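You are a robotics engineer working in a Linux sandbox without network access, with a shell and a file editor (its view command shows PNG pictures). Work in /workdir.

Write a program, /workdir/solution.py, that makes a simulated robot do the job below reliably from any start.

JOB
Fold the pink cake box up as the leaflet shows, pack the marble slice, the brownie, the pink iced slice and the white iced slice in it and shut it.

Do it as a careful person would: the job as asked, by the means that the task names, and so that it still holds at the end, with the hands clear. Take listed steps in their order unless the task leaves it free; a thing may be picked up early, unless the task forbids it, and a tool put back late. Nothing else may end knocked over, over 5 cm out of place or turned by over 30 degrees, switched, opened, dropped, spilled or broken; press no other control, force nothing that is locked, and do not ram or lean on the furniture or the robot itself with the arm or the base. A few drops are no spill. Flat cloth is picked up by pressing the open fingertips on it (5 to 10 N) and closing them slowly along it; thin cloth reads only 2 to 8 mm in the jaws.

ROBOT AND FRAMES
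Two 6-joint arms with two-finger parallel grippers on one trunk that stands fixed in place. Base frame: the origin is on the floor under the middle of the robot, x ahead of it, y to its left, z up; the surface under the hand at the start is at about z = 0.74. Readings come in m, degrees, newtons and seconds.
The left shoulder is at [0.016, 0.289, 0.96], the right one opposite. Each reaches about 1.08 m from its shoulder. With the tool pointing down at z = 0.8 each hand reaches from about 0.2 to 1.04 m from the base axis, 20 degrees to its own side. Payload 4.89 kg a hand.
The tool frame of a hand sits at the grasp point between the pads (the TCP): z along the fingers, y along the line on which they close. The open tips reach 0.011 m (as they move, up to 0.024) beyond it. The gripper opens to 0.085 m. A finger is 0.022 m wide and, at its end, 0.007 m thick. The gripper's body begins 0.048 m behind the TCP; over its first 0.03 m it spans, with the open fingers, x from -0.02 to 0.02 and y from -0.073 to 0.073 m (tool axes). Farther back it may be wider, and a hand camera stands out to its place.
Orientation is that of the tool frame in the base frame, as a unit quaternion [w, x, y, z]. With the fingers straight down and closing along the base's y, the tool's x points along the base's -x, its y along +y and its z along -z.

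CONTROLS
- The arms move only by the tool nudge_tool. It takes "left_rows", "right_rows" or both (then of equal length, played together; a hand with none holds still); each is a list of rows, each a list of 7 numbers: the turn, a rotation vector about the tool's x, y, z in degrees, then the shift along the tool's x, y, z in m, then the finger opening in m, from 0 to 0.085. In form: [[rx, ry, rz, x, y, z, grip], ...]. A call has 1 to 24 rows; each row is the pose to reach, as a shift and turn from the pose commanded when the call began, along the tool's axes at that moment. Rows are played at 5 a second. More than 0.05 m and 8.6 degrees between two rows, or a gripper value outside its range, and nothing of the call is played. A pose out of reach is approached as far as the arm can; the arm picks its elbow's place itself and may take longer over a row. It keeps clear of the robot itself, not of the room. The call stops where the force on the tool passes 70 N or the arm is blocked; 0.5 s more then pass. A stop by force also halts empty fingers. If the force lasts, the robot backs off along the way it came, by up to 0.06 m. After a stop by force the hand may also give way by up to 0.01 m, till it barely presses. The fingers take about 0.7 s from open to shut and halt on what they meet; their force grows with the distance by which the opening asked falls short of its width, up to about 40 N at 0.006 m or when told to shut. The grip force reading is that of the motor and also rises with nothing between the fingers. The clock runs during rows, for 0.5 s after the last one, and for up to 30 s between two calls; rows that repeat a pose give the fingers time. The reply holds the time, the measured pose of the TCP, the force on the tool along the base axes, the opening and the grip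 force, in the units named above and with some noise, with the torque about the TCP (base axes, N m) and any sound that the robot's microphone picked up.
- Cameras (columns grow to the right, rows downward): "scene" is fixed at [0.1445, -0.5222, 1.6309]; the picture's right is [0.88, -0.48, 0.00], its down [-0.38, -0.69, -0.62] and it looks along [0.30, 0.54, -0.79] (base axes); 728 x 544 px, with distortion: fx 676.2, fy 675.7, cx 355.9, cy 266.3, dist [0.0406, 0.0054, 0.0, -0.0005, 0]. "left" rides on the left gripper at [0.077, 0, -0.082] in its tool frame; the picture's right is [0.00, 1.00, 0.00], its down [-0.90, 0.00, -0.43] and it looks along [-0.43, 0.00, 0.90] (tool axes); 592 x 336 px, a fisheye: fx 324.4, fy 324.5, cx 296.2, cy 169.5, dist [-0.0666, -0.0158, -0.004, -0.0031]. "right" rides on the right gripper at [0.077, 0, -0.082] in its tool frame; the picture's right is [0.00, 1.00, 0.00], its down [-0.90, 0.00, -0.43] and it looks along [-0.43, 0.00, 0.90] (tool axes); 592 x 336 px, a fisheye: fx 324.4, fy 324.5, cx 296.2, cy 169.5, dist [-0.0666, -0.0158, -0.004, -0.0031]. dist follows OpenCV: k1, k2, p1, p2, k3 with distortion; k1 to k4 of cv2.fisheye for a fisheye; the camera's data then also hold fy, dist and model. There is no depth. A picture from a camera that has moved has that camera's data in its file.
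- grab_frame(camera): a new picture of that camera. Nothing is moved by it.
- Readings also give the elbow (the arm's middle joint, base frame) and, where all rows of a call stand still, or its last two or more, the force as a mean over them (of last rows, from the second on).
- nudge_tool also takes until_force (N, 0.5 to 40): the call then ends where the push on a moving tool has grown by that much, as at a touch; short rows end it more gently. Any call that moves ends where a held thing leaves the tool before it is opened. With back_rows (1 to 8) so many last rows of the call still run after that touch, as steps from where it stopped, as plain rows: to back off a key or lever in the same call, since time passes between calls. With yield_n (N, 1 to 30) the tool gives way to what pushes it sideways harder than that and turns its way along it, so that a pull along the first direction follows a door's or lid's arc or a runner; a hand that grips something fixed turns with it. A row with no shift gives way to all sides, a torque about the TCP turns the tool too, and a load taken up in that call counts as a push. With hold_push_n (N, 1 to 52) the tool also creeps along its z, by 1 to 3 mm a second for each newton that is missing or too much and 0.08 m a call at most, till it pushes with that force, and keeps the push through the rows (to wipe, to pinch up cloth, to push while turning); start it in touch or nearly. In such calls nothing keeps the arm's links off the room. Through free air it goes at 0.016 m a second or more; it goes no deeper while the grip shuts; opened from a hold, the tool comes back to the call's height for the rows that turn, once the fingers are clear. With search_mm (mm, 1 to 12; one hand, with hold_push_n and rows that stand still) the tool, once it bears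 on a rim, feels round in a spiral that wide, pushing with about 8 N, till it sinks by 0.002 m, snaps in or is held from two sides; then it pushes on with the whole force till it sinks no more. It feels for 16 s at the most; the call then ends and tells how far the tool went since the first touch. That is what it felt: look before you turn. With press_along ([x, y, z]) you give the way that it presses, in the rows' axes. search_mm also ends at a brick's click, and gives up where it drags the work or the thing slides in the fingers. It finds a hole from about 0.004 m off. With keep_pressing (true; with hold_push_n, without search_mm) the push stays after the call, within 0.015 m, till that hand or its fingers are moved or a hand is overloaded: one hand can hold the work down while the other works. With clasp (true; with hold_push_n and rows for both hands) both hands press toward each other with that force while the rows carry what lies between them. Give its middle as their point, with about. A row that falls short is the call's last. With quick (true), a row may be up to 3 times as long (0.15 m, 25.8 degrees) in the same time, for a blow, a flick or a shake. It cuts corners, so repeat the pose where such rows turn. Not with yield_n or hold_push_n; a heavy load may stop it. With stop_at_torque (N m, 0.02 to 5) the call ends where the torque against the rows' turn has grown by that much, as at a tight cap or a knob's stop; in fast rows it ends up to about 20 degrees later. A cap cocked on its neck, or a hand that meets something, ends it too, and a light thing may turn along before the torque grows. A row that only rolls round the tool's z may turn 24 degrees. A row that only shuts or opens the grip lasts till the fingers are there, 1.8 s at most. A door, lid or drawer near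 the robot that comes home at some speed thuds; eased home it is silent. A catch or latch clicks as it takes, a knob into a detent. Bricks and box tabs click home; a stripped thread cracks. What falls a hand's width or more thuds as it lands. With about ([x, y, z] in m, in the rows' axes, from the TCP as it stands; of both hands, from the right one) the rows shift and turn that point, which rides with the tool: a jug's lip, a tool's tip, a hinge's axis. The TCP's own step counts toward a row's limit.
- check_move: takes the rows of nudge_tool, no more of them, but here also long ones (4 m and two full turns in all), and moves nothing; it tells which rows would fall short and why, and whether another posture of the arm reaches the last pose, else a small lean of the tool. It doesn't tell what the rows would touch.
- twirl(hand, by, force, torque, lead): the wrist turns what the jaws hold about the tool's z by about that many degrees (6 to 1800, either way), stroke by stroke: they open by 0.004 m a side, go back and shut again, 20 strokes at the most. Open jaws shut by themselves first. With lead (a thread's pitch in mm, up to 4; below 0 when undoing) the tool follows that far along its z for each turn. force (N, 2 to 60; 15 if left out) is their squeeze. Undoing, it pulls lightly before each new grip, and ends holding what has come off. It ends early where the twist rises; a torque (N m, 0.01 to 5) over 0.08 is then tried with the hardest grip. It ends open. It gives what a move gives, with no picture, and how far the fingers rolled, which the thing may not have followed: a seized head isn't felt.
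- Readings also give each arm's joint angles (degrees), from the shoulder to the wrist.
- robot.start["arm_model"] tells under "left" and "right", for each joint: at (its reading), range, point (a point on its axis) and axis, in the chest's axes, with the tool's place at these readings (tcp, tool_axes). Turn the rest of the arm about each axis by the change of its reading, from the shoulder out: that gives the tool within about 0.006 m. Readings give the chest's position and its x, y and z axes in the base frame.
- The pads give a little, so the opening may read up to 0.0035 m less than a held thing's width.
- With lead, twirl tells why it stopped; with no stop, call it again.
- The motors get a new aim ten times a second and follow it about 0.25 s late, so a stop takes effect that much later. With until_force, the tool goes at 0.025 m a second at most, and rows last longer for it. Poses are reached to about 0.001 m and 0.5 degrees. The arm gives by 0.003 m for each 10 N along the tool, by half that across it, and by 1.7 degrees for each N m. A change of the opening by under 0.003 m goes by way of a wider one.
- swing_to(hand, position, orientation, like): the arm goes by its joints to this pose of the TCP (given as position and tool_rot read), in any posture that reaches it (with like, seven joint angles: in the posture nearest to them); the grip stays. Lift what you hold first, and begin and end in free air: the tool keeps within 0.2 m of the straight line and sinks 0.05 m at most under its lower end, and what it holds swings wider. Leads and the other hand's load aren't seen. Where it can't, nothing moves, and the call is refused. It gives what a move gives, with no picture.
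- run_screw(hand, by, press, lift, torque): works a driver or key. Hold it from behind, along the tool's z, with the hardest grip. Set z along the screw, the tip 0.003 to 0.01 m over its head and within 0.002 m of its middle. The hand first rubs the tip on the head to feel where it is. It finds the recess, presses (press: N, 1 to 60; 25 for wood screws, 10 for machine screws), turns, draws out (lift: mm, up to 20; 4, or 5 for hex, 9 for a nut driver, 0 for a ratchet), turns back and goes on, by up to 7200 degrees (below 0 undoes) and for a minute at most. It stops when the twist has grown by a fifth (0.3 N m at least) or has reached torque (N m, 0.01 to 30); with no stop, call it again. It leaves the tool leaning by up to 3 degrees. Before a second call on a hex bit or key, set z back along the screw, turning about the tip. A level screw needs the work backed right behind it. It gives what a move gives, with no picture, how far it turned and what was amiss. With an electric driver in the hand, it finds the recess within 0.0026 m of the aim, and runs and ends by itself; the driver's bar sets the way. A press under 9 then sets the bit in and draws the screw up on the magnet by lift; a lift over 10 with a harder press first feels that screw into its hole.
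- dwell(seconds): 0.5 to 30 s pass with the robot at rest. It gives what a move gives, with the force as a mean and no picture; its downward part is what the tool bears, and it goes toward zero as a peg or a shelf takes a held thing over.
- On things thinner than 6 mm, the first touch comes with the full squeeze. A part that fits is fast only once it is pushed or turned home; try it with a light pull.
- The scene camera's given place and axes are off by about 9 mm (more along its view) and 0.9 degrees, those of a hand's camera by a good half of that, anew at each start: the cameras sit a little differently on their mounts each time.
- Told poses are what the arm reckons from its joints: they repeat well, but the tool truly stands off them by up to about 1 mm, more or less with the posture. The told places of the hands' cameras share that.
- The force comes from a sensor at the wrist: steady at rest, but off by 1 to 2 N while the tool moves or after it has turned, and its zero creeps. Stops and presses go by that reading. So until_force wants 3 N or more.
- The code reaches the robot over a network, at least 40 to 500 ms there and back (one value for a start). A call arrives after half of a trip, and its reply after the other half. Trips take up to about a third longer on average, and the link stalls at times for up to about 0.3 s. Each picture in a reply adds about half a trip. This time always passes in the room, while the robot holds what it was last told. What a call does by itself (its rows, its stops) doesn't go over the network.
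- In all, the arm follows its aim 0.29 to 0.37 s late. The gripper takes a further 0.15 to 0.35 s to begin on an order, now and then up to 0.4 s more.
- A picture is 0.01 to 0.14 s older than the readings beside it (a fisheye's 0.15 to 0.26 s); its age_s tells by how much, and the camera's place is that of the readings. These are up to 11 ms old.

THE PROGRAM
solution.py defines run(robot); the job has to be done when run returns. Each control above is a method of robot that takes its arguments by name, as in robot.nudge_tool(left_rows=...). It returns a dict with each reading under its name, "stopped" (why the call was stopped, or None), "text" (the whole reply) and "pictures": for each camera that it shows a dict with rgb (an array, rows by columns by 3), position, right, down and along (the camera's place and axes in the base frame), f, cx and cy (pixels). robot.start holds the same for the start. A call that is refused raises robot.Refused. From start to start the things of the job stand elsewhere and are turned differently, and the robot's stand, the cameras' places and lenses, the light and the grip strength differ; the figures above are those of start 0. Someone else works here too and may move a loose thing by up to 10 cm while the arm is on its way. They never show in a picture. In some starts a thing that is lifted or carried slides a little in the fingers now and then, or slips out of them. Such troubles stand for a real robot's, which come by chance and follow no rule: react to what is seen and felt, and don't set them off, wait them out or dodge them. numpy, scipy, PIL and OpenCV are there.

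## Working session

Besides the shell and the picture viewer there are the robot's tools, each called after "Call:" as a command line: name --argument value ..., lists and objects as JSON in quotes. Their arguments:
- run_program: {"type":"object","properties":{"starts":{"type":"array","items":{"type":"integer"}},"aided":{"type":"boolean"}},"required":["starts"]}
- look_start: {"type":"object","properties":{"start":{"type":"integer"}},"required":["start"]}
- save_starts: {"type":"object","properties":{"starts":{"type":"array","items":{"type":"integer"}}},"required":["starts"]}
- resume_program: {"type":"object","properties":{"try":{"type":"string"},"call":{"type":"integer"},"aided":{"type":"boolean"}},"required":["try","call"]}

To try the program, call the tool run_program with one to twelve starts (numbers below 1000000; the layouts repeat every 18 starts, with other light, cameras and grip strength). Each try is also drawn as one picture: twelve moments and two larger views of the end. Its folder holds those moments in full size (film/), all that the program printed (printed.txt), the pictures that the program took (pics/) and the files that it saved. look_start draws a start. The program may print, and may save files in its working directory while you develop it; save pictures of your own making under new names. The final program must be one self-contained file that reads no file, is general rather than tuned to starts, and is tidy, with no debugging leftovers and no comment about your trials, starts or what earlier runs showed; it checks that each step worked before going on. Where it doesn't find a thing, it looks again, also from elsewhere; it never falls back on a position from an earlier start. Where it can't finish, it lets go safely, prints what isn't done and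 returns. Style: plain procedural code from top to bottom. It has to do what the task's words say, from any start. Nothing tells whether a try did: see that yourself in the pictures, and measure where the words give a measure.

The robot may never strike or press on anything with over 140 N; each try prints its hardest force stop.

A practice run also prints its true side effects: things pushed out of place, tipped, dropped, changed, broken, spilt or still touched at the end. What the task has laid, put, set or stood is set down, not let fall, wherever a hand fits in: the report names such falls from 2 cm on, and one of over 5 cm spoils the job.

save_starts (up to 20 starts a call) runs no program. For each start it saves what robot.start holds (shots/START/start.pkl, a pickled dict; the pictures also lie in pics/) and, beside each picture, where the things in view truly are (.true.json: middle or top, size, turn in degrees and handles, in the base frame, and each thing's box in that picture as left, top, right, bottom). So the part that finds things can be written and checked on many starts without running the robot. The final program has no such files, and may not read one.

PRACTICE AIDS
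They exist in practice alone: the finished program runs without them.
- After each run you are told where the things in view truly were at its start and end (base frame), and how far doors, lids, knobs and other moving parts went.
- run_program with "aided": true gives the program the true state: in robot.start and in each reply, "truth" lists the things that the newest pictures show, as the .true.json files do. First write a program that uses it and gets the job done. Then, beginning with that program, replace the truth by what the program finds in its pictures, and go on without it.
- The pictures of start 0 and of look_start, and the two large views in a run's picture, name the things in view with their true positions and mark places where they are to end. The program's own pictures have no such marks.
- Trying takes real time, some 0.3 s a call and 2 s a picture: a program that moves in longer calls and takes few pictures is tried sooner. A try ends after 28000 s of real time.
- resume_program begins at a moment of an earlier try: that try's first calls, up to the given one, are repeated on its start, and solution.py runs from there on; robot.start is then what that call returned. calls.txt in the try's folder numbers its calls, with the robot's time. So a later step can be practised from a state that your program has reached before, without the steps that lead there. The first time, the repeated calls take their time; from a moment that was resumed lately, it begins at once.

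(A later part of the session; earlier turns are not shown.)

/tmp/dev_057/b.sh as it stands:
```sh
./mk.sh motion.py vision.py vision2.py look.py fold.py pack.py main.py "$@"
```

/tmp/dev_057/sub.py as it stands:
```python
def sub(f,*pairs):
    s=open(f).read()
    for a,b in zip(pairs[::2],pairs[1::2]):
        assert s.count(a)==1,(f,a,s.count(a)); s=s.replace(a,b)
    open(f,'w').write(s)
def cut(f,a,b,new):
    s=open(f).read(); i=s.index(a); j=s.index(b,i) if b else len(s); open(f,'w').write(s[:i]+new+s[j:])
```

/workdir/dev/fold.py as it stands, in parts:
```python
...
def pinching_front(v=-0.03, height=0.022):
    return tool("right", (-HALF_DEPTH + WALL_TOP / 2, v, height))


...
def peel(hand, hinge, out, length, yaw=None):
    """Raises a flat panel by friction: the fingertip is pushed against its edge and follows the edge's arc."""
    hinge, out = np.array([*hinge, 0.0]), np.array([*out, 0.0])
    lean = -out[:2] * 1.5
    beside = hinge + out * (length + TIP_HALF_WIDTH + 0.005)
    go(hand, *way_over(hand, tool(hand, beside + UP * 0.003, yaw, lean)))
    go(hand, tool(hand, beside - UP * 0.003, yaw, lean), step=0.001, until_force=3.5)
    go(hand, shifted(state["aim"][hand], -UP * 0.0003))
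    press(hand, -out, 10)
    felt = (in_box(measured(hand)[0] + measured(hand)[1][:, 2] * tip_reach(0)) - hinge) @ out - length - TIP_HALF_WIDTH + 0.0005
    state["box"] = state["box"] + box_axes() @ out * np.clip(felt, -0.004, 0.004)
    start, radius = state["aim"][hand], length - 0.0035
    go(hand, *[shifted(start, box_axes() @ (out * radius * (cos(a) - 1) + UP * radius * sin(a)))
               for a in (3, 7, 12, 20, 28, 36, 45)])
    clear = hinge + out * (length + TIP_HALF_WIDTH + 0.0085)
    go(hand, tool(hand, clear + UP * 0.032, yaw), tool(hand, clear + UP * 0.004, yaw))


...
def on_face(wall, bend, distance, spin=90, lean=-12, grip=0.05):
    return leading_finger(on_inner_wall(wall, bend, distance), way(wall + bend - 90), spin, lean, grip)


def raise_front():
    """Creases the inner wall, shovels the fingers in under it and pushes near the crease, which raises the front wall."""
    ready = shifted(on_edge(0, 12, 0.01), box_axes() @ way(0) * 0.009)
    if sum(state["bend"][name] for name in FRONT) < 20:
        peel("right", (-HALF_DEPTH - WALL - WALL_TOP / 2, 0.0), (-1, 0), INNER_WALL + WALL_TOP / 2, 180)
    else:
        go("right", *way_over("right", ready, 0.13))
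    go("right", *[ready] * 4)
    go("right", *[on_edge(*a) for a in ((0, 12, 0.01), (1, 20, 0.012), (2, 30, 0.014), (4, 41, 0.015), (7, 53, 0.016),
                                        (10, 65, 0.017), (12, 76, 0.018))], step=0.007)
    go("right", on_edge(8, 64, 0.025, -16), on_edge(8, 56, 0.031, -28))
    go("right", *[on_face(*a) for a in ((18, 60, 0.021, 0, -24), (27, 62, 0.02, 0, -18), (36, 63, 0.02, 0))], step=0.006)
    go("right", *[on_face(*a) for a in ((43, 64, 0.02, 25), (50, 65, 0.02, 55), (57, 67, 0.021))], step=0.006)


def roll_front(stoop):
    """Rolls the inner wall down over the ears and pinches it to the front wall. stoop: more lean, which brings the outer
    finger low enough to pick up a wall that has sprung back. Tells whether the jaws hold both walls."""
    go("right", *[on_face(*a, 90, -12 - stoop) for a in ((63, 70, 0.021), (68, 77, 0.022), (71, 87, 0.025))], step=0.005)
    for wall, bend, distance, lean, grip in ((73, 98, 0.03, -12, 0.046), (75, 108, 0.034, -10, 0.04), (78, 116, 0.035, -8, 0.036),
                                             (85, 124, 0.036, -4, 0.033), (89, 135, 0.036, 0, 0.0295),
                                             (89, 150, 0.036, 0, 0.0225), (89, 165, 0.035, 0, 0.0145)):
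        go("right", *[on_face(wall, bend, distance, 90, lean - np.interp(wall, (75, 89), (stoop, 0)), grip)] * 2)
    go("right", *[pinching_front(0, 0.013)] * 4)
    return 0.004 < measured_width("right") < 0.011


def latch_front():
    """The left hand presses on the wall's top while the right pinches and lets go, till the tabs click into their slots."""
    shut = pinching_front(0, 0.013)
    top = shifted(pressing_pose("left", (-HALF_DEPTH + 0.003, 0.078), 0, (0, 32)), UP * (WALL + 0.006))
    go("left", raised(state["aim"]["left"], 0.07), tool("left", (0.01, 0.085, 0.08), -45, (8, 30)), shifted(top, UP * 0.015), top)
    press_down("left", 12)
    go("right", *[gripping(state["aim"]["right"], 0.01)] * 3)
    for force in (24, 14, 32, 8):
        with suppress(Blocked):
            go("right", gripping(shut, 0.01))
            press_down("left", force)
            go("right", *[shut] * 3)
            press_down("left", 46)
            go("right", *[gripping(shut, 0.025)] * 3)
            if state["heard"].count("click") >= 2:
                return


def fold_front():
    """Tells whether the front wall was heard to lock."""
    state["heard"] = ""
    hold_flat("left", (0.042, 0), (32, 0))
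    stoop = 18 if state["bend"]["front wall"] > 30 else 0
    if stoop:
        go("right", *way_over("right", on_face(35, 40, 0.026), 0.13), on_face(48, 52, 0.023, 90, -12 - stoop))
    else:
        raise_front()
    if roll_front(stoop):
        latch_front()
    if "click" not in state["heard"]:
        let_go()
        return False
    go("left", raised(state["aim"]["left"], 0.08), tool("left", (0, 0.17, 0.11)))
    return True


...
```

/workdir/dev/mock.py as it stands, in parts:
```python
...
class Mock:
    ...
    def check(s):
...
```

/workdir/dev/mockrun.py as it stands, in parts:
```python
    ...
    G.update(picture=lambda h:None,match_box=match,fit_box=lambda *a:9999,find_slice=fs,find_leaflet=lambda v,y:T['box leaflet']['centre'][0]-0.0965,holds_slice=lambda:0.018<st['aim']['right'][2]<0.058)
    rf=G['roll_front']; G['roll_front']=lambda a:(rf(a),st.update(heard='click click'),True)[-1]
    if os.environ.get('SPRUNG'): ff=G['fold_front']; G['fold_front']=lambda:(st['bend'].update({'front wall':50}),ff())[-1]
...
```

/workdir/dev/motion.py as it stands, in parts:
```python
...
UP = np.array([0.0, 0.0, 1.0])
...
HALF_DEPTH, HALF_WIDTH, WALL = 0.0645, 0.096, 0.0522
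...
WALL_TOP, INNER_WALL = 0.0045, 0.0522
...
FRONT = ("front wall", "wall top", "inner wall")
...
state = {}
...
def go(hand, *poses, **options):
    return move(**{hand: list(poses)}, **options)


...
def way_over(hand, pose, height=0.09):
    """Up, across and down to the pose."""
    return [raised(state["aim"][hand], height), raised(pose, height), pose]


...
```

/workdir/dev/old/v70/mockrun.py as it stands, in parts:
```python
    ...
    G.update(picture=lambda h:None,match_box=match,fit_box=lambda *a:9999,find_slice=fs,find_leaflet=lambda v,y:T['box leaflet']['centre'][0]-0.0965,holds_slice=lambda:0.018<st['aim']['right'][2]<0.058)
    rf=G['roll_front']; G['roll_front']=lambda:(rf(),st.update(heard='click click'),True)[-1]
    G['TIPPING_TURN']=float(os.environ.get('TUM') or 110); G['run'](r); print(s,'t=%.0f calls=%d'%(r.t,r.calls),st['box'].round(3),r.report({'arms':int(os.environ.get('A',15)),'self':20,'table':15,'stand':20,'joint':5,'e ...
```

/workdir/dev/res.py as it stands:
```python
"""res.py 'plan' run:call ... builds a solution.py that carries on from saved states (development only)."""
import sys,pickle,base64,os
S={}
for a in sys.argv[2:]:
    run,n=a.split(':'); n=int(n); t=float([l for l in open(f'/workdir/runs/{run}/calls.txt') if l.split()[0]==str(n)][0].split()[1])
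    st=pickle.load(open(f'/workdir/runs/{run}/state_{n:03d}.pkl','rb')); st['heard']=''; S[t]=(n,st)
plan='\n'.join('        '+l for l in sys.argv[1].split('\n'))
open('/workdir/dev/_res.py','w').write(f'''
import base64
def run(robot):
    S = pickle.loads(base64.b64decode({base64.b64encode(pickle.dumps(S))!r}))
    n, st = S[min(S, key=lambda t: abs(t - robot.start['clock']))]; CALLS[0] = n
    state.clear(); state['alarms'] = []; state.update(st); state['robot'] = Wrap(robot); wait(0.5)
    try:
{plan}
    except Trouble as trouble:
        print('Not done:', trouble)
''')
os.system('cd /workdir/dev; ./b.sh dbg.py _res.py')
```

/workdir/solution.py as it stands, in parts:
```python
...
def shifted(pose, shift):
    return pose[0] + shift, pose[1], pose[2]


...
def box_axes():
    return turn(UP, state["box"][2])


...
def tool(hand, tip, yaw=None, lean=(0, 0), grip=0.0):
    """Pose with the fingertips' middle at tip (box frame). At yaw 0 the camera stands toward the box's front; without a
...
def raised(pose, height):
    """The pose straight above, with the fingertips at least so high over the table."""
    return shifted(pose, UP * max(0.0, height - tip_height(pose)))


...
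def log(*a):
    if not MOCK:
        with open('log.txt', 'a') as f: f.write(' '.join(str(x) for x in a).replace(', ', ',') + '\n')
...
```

```bash
cd /workdir/dev; cat > /tmp/e.py <<'EOF'
import sys; sys.path.insert(0,'/workdir/dev')
from sub import sub,cut
cut('fold.py','''    go("right", *[on_face(*a) for a in ((43, 64, 0.02, 25)''','''    go("right", *[pinching_front(0, 0.013)] * 4)''','''    go("right", *[on_face(*a) for a in ((43, 64, 0.02, 25), (50, 65, 0.02, 55), (57, 67, 0.021))], step=0.006)
    go("right", *[on_face(*a) for a in ((63, 70, 0.021), (68, 77, 0.022), (71, 87, 0.025))], step=0.005)
    roll((73, 98, 0.03, -12, 0.046), (75, 108, 0.034, -10, 0.04))


def pick_up_front():
    """For a front wall that has sprung back half way: the outer finger raises it while the inner one stays over it."""
    go("right", *way_over("right", on_face(35, 40, 0.026), 0.13))
    go("right", *[on_face(*a, 90, -20, 0.07) for a in ((63, 70, 0.021), (73, 98, 0.03))], step=0.005)
    roll((73, 98, 0.03, -20, 0.055), (73, 98, 0.03, -20, 0.042), (75, 108, 0.034, -16, 0.038))


def roll_front():
    """Rolls the inner wall down over the ears and pinches it to the front wall. Tells whether the jaws hold both."""
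    roll((78, 116, 0.035, -8, 0.036), (85, 124, 0.036, -4, 0.033), (89, 135, 0.036, 0, 0.0295), (89, 150, 0.036, 0, 0.0225),
         (89, 165, 0.035, 0, 0.0145))
''')
sub('fold.py','''def raise_front():''','''def roll(*stages):
    """Takes the right hand through these stages one at a time, so that its jaws keep up."""
    for wall, bend, distance, lean, grip in stages:
        go("right", *[on_face(wall, bend, distance, 90, lean, grip)] * 2)


def raise_front():''')
cut('fold.py','''    stoop = 18 if''','''        latch_front()
    if "click" not in''','''    if state["bend"]["front wall"] > 30:
        pick_up_front()
    else:
        raise_front()
    if roll_front():
''')
sub('mockrun.py',"lambda a:(rf(a),","lambda:(rf(),")
EOF
python3 /tmp/e.py; ./b.sh dbg.py; A=45 SPRUNG=1 python3 mockrun.py 7 2 0 5 2>&1 | tail -n 8 | grep -o -E '^[0-9]+ t=[0-9]+|\[[a-z_/]*front[a-z_/]*:[^]]*\]|\[[a-z_/]*/roll:[^]]*\]'; echo; A=45 python3 mockrun.py 5 | grep -o -E '\[[a-z_/]*front[a-z_/]*:[^]]*\]'; ls ../runs/072_start43; python3 res.py 'lock_front()' 072_start43:167; sed -n 165,169p ../runs/072_start43/calls.txt
```

```text
7 t=535
[fold_front/pick_up_front: arms 17 (elbow/body)]
[roll_front/roll: arms 19 (link-1-0.005/link-10.005)]
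[fold_front/roll_front: arms 32 (link-1-0.005/link-10.005)]
[lock_front/fold_front: arms 15 (link-10.005/knob)]
2 t=534
[fold_front/pick_up_front: arms 20 (upper/body)]
[roll_front/roll: arms 19 (link-1-0.005/link-10.005)]
[fold_front/roll_front: arms 32 (link-1-0.005/link-10.005)]
[lock_front/fold_front: arms 15 (link-10.005/knob)]
0 t=534
[fold_front/pick_up_front: arms 21 (upper/body)]
[roll_front/roll: arms 19 (link-1-0.005/link-10.005)]
[fold_front/roll_front: arms 32 (link-1-0.005/link-10.005)]
[lock_front/fold_front: arms 15 (link-10.005/knob)]
5 t=518
[fold_front/pick_up_front: arms -9 (upper/body)]
[roll_front/roll: arms 19 (link-1-0.005/link-10.005)]
[fold_front/roll_front: arms 32 (link-1-0.005/link-10.005)]
[lock_front/fold_front: arms 15 (link-10.005/knob)]

[raise_front/peel: arms 17 (upper/body)]
[fold_front/raise_front: arms 35 (upper/body)]
[roll_front/roll: arms 23 (link-1-0.005/link-10.005)]
[fold_front/roll_front: arms 36 (link-1-0.005/link-10.005)]
[lock_front/fold_front: arms 15 (link-10.005/knob)]
calls.txt
film
film.png
log.txt
pics
printed.txt
solution.py
state_152.pkl
state_158.pkl
state_167.pkl
state_180.pkl
state_193.pkl
state_206.pkl
state_219.pkl
165 304.3 s dwell
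166 304.5 s grab_frame
167 304.7 s grab_frame
168 307.8 s nudge_tool
169 308.0 s grab_frame
```

```bash
cd /workdir/dev; for r in ../runs/0{5,6,7}*; do [ -f $r/log.txt ] && grep -B6 -m1 'raise_front/peel' $r/log.txt | grep MATCH | tail -n1 | sed -E "s/.*\] (\[[^]]*\]) true.*/$(basename $r) \1/"; done | awk '{split($1,a,"start"); print a[2]%18, $0}' | sort -n | awk '!s[$1]++'; cat > /tmp/q.py <<'EOF'
import sys,os; sys.path.insert(0,'/workdir/dev')
import mock,numpy as np,pickle
G={}; exec(open('/workdir/solution.py').read(),G); G['MOCK']=True; st=G['state']
for X in (0.537,0.5,0.47):
    r=mock.Mock(7); G['begin'](r); st['box']=np.array([X,0.137,0.85]); go=G['go']; tool=G['tool']
    def cl(t): r.log={}; r.check(); print(X,t,'%.0f %s'%r.log['']['arms'])
    G['move'](**{h:[G['watching'](h)] for h in G['HANDS']})
    go('left',G['pressing_pose']('left',(0.042,0),None,(32,0),0.001))
    go('right',tool('right',(-0.0904,-0.024,0.156),90,(-23,0),0.05)); cl('blocked')
    for n,p in (('raised',G['raised'](G['on_face'](35,40,.026),.13)),('low',G['on_face'](35,40,.026)),('63',G['on_face'](63,70,.021,90,-20,.07)),('73',G['on_face'](73,98,.03,90,-20,.07)),('peel',tool('right',(-0.19,0,0.09),180)),('edge',G['on_edge'](8, 56, 0.031, -28))):
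        go('right',p); cl(n)
EOF
python3 /tmp/q.py
```

```text
0 054_start18 [0.4665,0.1403,-0.589]
1 054_start19 [0.4377,0.1424,-0.1873]
2 053_start20 [0.5244,0.1428,-0.0128]
3 054_start21 [0.5172,0.1688,0.3705]
4 054_start22 [0.4193,0.1798,1.3755]
5 071_start41 [0.4267,0.1787,0.2485]
6 054_start24 [0.4246,0.1495,-0.6984]
7 071_start43 [0.5377,0.1503,-0.8675]
8 071_start44 [0.4348,0.1353,-2.5209]
9 071_start45 [0.5345,0.2321,0.6246]
10 054_start28 [0.5279,0.221,1.8074]
11 056_start29 [0.4316,0.1777,-1.0662]
12 056_start30 [0.4642,0.151,-2.9603]
13 056_start31 [0.5289,0.1912,-1.0476]
14 056_start32 [0.4808,0.1331,2.1974]
15 056_start33 [0.479,0.1933,-0.3741]
16 056_start34 [0.4204,0.1399,1.8857]
17 056_start35 [0.4732,0.1733,-3.5578]
0.537 blocked 29 elbow/body
0.537 raised 20 elbow/body
0.537 low 68 upper/body
0.537 63 75 upper/body
0.537 73 75 link-10.005/link-1-0.005
0.537 peel 47 upper/body
0.537 edge 92 upper/body
0.5 blocked 43 elbow/body
0.5 raised 26 upper/body
0.5 low 66 upper/body
0.5 63 73 upper/body
0.5 73 75 link-10.005/link-1-0.005
0.5 peel 48 upper/body
0.5 edge 88 upper/body
0.47 blocked 44 upper/body
0.47 raised 26 upper/body
0.47 low 62 upper/body
0.47 63 69 upper/body
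0.47 73 75 link-10.005/link-1-0.005
0.47 peel 47 upper/body
0.47 edge 85 upper/body
```

```bash
cd /workdir/dev; cat > /tmp/e.py <<'EOF'
import sys; sys.path.insert(0,'/workdir/dev')
from sub import sub,cut
sub('fold.py','''def roll(*stages):''','''def come_to_front(pose):
    """The right hand comes to the box's front from the side, low enough to pass under the other arm's elbow."""
    above = raised(pose, 0.06)
    go("right", *way_over("right", shifted(above, box_axes() @ (0, -0.12, 0)), 0.13), above, pose)


def roll(*stages):''','''        go("right", *way_over("right", ready, 0.13))
''','''        come_to_front(ready)
''','''    go("right", *way_over("right", on_face(35, 40, 0.026), 0.13))
''','''    come_to_front(on_face(32, 38, 0.034))
''')
EOF
python3 /tmp/e.py; ./b.sh dbg.py; cat > /tmp/q.py <<'EOF'
import sys,os; sys.path.insert(0,'/workdir/dev')
import mock,numpy as np,pickle
G={}; exec(open('/workdir/solution.py').read(),G); G['MOCK']=True; st=G['state']
for X,Y in ((0.537,.137),(.535,.232),(.42,.14),(.42,.18),(.405,.16)):
  out=[]
  for mode in ('peel','b','c'):
    r=mock.Mock(7); G['begin'](G['Wrap'](r)); st['box']=np.array([X,Y,0.]); go=G['go']; tool=G['tool']
    G['move'](**{h:[G['watching'](h)] for h in G['HANDS']})
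    go('left',G['pressing_pose']('left',(0.042,0),None,(32,0),0.001)); r.log={}
    st['bend']['front wall']={'peel':0,'b':25,'c':50}[mode]
    G['pick_up_front' if mode=='c' else 'raise_front']()
    out.append((mode,[(t.split('/')[-1],round(L['arms'][0]),L['arms'][1][:5],round(L['stand'][0])) for t,L in r.log.items()]))
  print(X,Y,out)
print(np.round(G['in_box'](G['on_face'](32,38,.034)[0]),3))
EOF
python3 /tmp/q.py
```

```text
0.537 0.137 [('peel', [('peel', 36, 'w2/li', 133), ('raise_front', 76, 'upper', 122), ('roll', 58, 'link-', 223)]), ('b', [('come_to_front', 63, 'w2/kn', 135), ('raise_front', 76, 'link-', 123), ('roll', 54, 'link-', 226)]), ('c', [('come_to_front', 58, 'upper', 152), ('pick_up_front', 61, 'upper', 153), ('roll', 62, 'link-', 202)])]
0.535 0.232 [('peel', [('peel', 23, 'upper', 131), ('raise_front', 34, 'upper', 128), ('roll', 58, 'link-', 221)]), ('b', [('come_to_front', 47, 'upper', 133), ('raise_front', 37, 'upper', 129), ('roll', 54, 'link-', 224)]), ('c', [('come_to_front', 26, 'upper', 150), ('pick_up_front', 30, 'upper', 151), ('roll', 62, 'link-', 206)])]
0.42 0.14 [('peel', [('peel', 40, 'w2/li', 44), ('raise_front', 61, 'upper', 35), ('roll', 58, 'link-', 117)]), ('b', [('come_to_front', 65, 'w2/fi', 44), ('raise_front', 63, 'upper', 37), ('roll', 54, 'link-', 120)]), ('c', [('come_to_front', 43, 'upper', 53), ('pick_up_front', 45, 'upper', 49), ('roll', 62, 'link-', 99)])]
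0.42 0.18 [('peel', [('peel', 17, 'upper', 44), ('raise_front', 36, 'upper', 35), ('roll', 58, 'link-', 117)]), ('b', [('come_to_front', 46, 'upper', 44), ('raise_front', 37, 'upper', 37), ('roll', 54, 'link-', 120)]), ('c', [('come_to_front', 16, 'upper', 53), ('pick_up_front', 18, 'upper', 49), ('roll', 50, 'upper', 99)])]
0.405 0.16 [('peel', [('peel', 26, 'upper', 29), ('raise_front', 45, 'upper', 30), ('roll', 58, 'link-', 105)]), ('b', [('come_to_front', 56, 'upper', 33), ('raise_front', 47, 'upper', 31), ('roll', 54, 'link-', 108)]), ('c', [('come_to_front', 26, 'upper', 42), ('pick_up_front', 28, 'upper', 38), ('roll', 56, 'upper', 87)])]
[-0.159  0.     0.077]
```

```bash
cd /workdir/dev; cat > /tmp/e.py <<'EOF'
import sys; sys.path.insert(0,'/workdir/dev')
from sub import sub,cut
sub('fold.py','''    go(hand, *way_over(hand, tool(hand, beside + UP * 0.003, yaw, lean)))''','''    go(hand, *way_over(hand, tool(hand, beside + UP * 0.003, yaw, lean), 0.04))''',
'''    if sum(state["bend"][name] for name in FRONT) < 20:
        peel("right", (-HALF_DEPTH - WALL - WALL_TOP / 2, 0.0), (-1, 0), INNER_WALL + WALL_TOP / 2, 180)
    else:
        come_to_front(ready)
''','''    come_to_front(ready)
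    if sum(state["bend"][name] for name in FRONT) < 20:
        peel("right", (-HALF_DEPTH - WALL - WALL_TOP / 2, 0.0), (-1, 0), INNER_WALL + WALL_TOP / 2, 180)
''','''    """The right hand comes to the box's front from the side, low enough to pass under the other arm's elbow."""
    above = raised(pose, 0.06)
    go("right", *way_over("right", shifted(above, box_axes() @ (0, -0.12, 0)), 0.13), above, pose)
''','''    """The right hand comes to stand over the pose from the side, low enough to pass under the other arm's elbow."""
    above = raised(pose, 0.05)
    go("right", *way_over("right", shifted(above, box_axes() @ (0, -0.12, 0)), 0.13), above)
''')
EOF
python3 /tmp/e.py; ./b.sh dbg.py; sed -i 's/((0.537,.137),(.535,.232),(.42,.14),(.42,.18),(.405,.16))/((0.537,.137),(.535,.25),(.42,.14),(.42,.18),(.41,.2))/' /tmp/q.py; python3 /tmp/q.py
```

```text
0.537 0.137 [('peel', [('come_to_front', 63, 'w2/kn', 159), ('peel', 78, 'upper', 133), ('raise_front', 76, 'upper', 122), ('roll', 58, 'link-', 223)]), ('b', [('come_to_front', 63, 'w2/kn', 159), ('raise_front', 76, 'link-', 123), ('roll', 54, 'link-', 226)]), ('c', [('come_to_front', 60, 'upper', 152), ('pick_up_front', 61, 'upper', 153), ('roll', 62, 'link-', 202)])]
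0.535 0.25 [('peel', [('come_to_front', 48, 'w2/kn', 157), ('peel', 47, 'upper', 131), ('raise_front', 26, 'upper', 128), ('roll', 58, 'link-', 221)]), ('b', [('come_to_front', 48, 'w2/kn', 157), ('raise_front', 29, 'upper', 130), ('roll', 54, 'link-', 224)]), ('c', [('come_to_front', 24, 'upper', 150), ('pick_up_front', 26, 'upper', 151), ('roll', 62, 'link-', 206)])]
0.42 0.14 [('peel', [('come_to_front', 65, 'w2/fi', 55), ('peel', 59, 'upper', 44), ('raise_front', 61, 'upper', 35), ('roll', 58, 'link-', 117)]), ('b', [('come_to_front', 65, 'w2/fi', 55), ('raise_front', 63, 'upper', 37), ('roll', 54, 'link-', 120)]), ('c', [('come_to_front', 44, 'upper', 53), ('pick_up_front', 45, 'upper', 49), ('roll', 62, 'link-', 99)])]
0.42 0.18 [('peel', [('come_to_front', 50, 'upper', 55), ('peel', 35, 'upper', 44), ('raise_front', 36, 'upper', 35), ('roll', 58, 'link-', 117)]), ('b', [('come_to_front', 50, 'upper', 55), ('raise_front', 37, 'upper', 37), ('roll', 54, 'link-', 120)]), ('c', [('come_to_front', 17, 'upper', 53), ('pick_up_front', 18, 'upper', 49), ('roll', 50, 'upper', 99)])]
0.41 0.2 [('peel', [('come_to_front', 34, 'upper', 45), ('peel', 19, 'upper', 34), ('raise_front', 16, 'upper', 31), ('roll', 55, 'upper', 109)]), ('b', [('come_to_front', 34, 'upper', 45), ('raise_front', 18, 'upper', 33), ('roll', 54, 'link-', 112)]), ('c', [('come_to_front', 1, 'upper', 46), ('pick_up_front', 2, 'upper', 42), ('roll', 35, 'upper', 91)])]
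[-0.159  0.     0.077]
```

```bash
cd /workdir/dev; sed -i 's/    come_to_front(ready)$/    come_to_front(gripping(ready, 0.0))/' fold.py; ./b.sh dbg.py; python3 mockrun.py 5 9 2>&1 | cut -c1-600; python3 res.py 'lock_front()' 072_start43:167
```

```text
5 t=540 calls=230 [0.426 0.183 0.   ]  [lock_front/fold_front: arms 15 (link-10.005/knob)] 
9 t=558 calls=236 [0.42 0.23 0.  ]  [lock_front/fold_front: arms 15 (link-10.005/knob)] 
```

Call:
resume_program --try "072_start43" --call 167 --aided true

```text
start 43: the program ran to its end; ended at 365 s after 30 calls; force stops 0; side effects: none; picture: runs/073_start43/film.png
truly, at the start (base frame, m): pink cake box middle [0.508, 0.181, 0.741], turned -91.0 degrees; marble slice middle [0.457, -0.132, 0.755], turned -170.0 degrees; pink cake box inside top [0.509, 0.181, 0.742], turned -91.0 degrees; brownie middle [0.375, -0.147, 0.755], turned -170.0 degrees; pink iced slice middle [0.393, -0.246, 0.755], turned -170.0 degrees; white iced slice middle [0.475, -0.231, 0.755], turned -170.0 degrees; pink cake box back wall middle [0.599, 0.18, 0.741], turned to -0.0 degrees (shut 90.0, open 0.0); pink cake box right side middle [0.507, 0.059, 0.741], turned to -0.0 degrees (shut 90.0, open 0.0); pink cake box right back ear middle [0.596, 0.058, 0.741], turned to 0.0 degrees (shut 90.0, open 0.0); pink cake box front wall middle [0.418, 0.182, 0.741], turned to -0.0 degrees (shut 90.0, open 0.0); pink cake box lid middle [0.686, 0.179, 0.741], turned to 0.0 degrees (shut 90.0, open 0.0); pink cake box right front ear middle [0.415, 0.061, 0.741], turned to -0.0 degrees (shut 90.0, open 0.0); pink cake box wall top middle [0.389, 0.183, 0.741], turned to -0.0 degrees (shut 90.0, open 0.0);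 pink cake box left side middle [0.51, 0.303, 0.741], turned to -0.0 degrees (shut 90.0, open 0.0); pink cake box left back ear middle [0.6, 0.302, 0.741], turned to 0.0 degrees (shut 90.0, open 0.0); pink cake box right lid wing middle [0.688, 0.066, 0.741], turned to 0.0 degrees (shut 90.0, open 0.0)
truly, at the end (base frame, m): pink cake box middle [0.536, 0.135, 0.741], turned -90.0 degrees; marble slice middle [0.457, -0.132, 0.755], turned -170.0 degrees; pink cake box inside top [0.538, 0.135, 0.742], turned -90.0 degrees; brownie middle [0.375, -0.147, 0.755], turned -170.0 degrees; pink iced slice middle [0.393, -0.246, 0.755], turned -170.0 degrees; white iced slice middle [0.475, -0.231, 0.755], turned -170.0 degrees; pink cake box right back ear middle [0.599, 0.066, 0.767], turned to 88.5 degrees (shut 90.0, open 0.0); pink cake box right side middle [0.536, 0.039, 0.767], turned to 89.2 degrees (shut 90.0, open 0.0); pink cake box left back ear middle [0.6, 0.203, 0.767], turned to 88.3 degrees (shut 90.0, open 0.0); pink cake box left side middle [0.537, 0.232, 0.767], turned to 89.2 degrees (shut 90.0, open 0.0); pink cake box wall top middle [0.474, 0.136, 0.793], turned to 89.0 degrees (shut 90.0, open 0.0); pink cake box inner wall middle [0.477, 0.136, 0.767], turned to 90.2 degrees (shut 90.0, open 0.0); pink cake box front wall middle [0.471, 0.136, 0.767], turned to 89.5 degrees (shut 90.0, open 0.0); pink cake box back wall middle [0.627, 0.135, 0.741], turned to -0.1 degrees (shut 90.0, open 0.0); pink cake box right lid wing middle [0.717, 0.022, 0.741], turned to 0.1 degrees (shut 90.0, open 0.0); pink cake box left lid wing middle [0.718, 0.246, 0.741], turned to 0.3 degrees (shut 90.0, open 0.0)
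truly, parts that move: pink cake box back wall turns from 90 (shut) to 0 (open) degrees: -0 at the start, -0.1 to 0.2 on the way, -0.1 at the end; pink cake box right side turns from 90 (shut) to 0 (open) degrees: -0 at the start, -0 to 89.8 on the way, 89.2 at the end; pink cake box right back ear turns from 90 (shut) to 0 (open) degrees: 0 at the start, 0 to 88.7 on the way, 88.5 at the end; pink cake box front wall turns from 90 (shut) to 0 (open) degrees: -0 at the start, -0 to 90.5 on the way, 89.5 at the end; pink cake box lid turns from 90 (shut) to 0 (open) degrees: 0 at the start, -0.2 to 0.1 on the way, -0.1 at the end; pink cake box right front ear turns from 90 (shut) to 0 (open) degrees: -0 at the start, -0 to 91.3 on the way, 89.6 at the end; pink cake box wall top turns from 90 (shut) to 0 (open) degrees: -0 at the start, -0 to 89 on the way, 89 at the end; pink cake box left side turns from 90 (shut) to 0 (open) degrees: -0 at the start, -0 to 89.8 on the way, 89.2 at the end
```

```bash
cd /workdir/dev; ./lg.sh 073_start43 172 200 150; ./b.sh dbg.py; mkdir -p old/v73; cp motion.py vision.py vision2.py look.py fold.py pack.py main.py old/v73/; cat sm.sh
```

```text
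172 hold/press_down t312 L[43.8,-1.5,1.8] g0.0 Fl[-7,3,31] | lid=-0
   MATCH 1 True [336,336] [0.5361,0.137,0.8688] true at [0.8,-1.0] 
174 pick_up_front/come_to_front t317 Fl[-7,3,30] R[-153.4,-0.5,56.3] g49.9 |
175 fold_front/pick_up_front t321 Fl[-6,2,30] R[-82.2,-0.1,48.1] g69.9 |
176 pick_up_front/roll t323 Fl[-7,3,30] R[-75.2,-0.3,50.5] g55.1 |
177 pick_up_front/roll t324 Fl[-7,3,30] R[-69.4,-0.4,52.2] g42.3 |
178 pick_up_front/roll t326 Fl[-6,3,30] R[-61.3,-0.3,48.8] g38.9 |
179 roll_front/roll t327 Fl[-6,3,30] R[-57.0,0.0,45.9] g36.0 |
180 roll_front/roll t330 Fl[-6,2,30] R[-50.3,-0.2,38.6] g33.1 | box=[1,-2,1]/0/t0
181 roll_front/roll t332 Fl[-5,2,30] R[-50.6,-0.0,31.4] g29.6 |
182 roll_front/roll t334 Fl[-5,2,30] R[-52.8,0.1,24.9] g23.2 | box=[2,-2,1]/0/t0
183 roll_front/roll t336 Fl[-5,2,30] R[-56.8,0.0,20.8] g14.5 |
184 fold_front/roll_front t338 Fl[-5,2,30] R[-60.6,-0.2,13.6] g6.4/37N Fr[1,0,6] |
185 fold_front/latch_front t342 L[-61.2,78.2,59.2] g0.0 Fl[0,-3,-1] Fr[-1,0,7] | box=[1,-1,1]/0/t0 lid=0
186 latch_front/press_down t344 L[-60.7,78.1,56.2] g0.0 Fl[-3,-4,12] Fr[0,0,6] |
187 fold_front/latch_front t347 Fl[-1,-3,11] R[-61.1,0.1,12.1] g10.4 | box=[-1,-3,1]/-2/t0
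188 fold_front/latch_front t348 Fl[-1,-3,11] R[-61.6,-0.2,13.0] g10.4 |
189 latch_front/press_down t351 L[-60.7,78.1,55.2] g0.0 Fl[-3,-3,24] |
190 fold_front/latch_front t352 Fl[-4,-4,24] R[-61.7,-0.3,13.2] g6.4/37N | box=[0,-2,1]/-1/t0 lid=-0
191 latch_front/press_down t355 L[-60.1,78.5,55.0] g0.0 Fl[-8,-6,48] Fr[3,2,0] |
192 fold_front/latch_front t357 Fl[-5,-5,44] R[-62.9,0.6,14.2] g25.2 <heard: click,click> | box=[1,-2,1]/-1/t0
193 lock_front/fold_front t360 L[-3.0,171.6,106.5] g0.0 | box=[0,-2,1]/-1/t0 bw=-0
194 lock_front/inspect t363 L[49.5,100.7,250.4] g84.7 R[49.5,-99.9,249.6] g85.3 |
195 lock_front/inspect t364 |
196 lock_front/inspect pic left |
   MATCH 2 True [594,593] [0.5357,0.1367,-0.3028] true at [0.3,-1.7]
#!/bin/bash
# short summary of runs: stops, sounds, and the angles after each inspection
for d in "$@"; do echo "== $d $(cat ../runs/$d/printed.txt 2>/dev/null | tail -2 | cut -c1-200)"; python3 - "$d" <<'P'
import sys,re
last={};out=[];step=''
for l in open(f'/workdir/runs/{sys.argv[1]}/log.txt'):
    w=l.split()
    if w[0].isdigit():
        n=w[0]
        if 'STOP' in l and 'as much' not in l: out.append(f"\n  {n} {w[1]} "+re.search(r'STOP\(.*?\)',l)[0]+' '.join(re.findall(r'<.*?>',l))+'\n ')
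        elif '<' in l: out.append(f"[{n} {w[1].split('/')[-1]} "+' '.join(re.findall(r'<(.*?)>',l))+']')
    elif w[0]=='MATCH' and w[1]=='2':
        A=dict((k,(int(a),t)) for k,a,t in re.findall(r'(\w+)=(-?\d+)\((.*?)\)',l))
        ch=[f"{k}={a}"+(f"({t})" if t!='?' and abs(int(t)-a)>3 else '') for k,(a,t) in A.items() if abs(last.get(k,0)-a)>4]
        last.update({k:a for k,(a,t) in A.items()})
        out.append(f"{n}:"+','.join(ch)+('' if w[2]=='True' else '!UNSEEN'))
    elif w[0]=='MATCH' and w[2]!='True': out.append(f'{n}:unseen1')
    elif w[0]=='SLICE' and 'None' in l: out.append(f'{n}:no-{w[1]}')
print(' ',' '.join(out))
P
done
```

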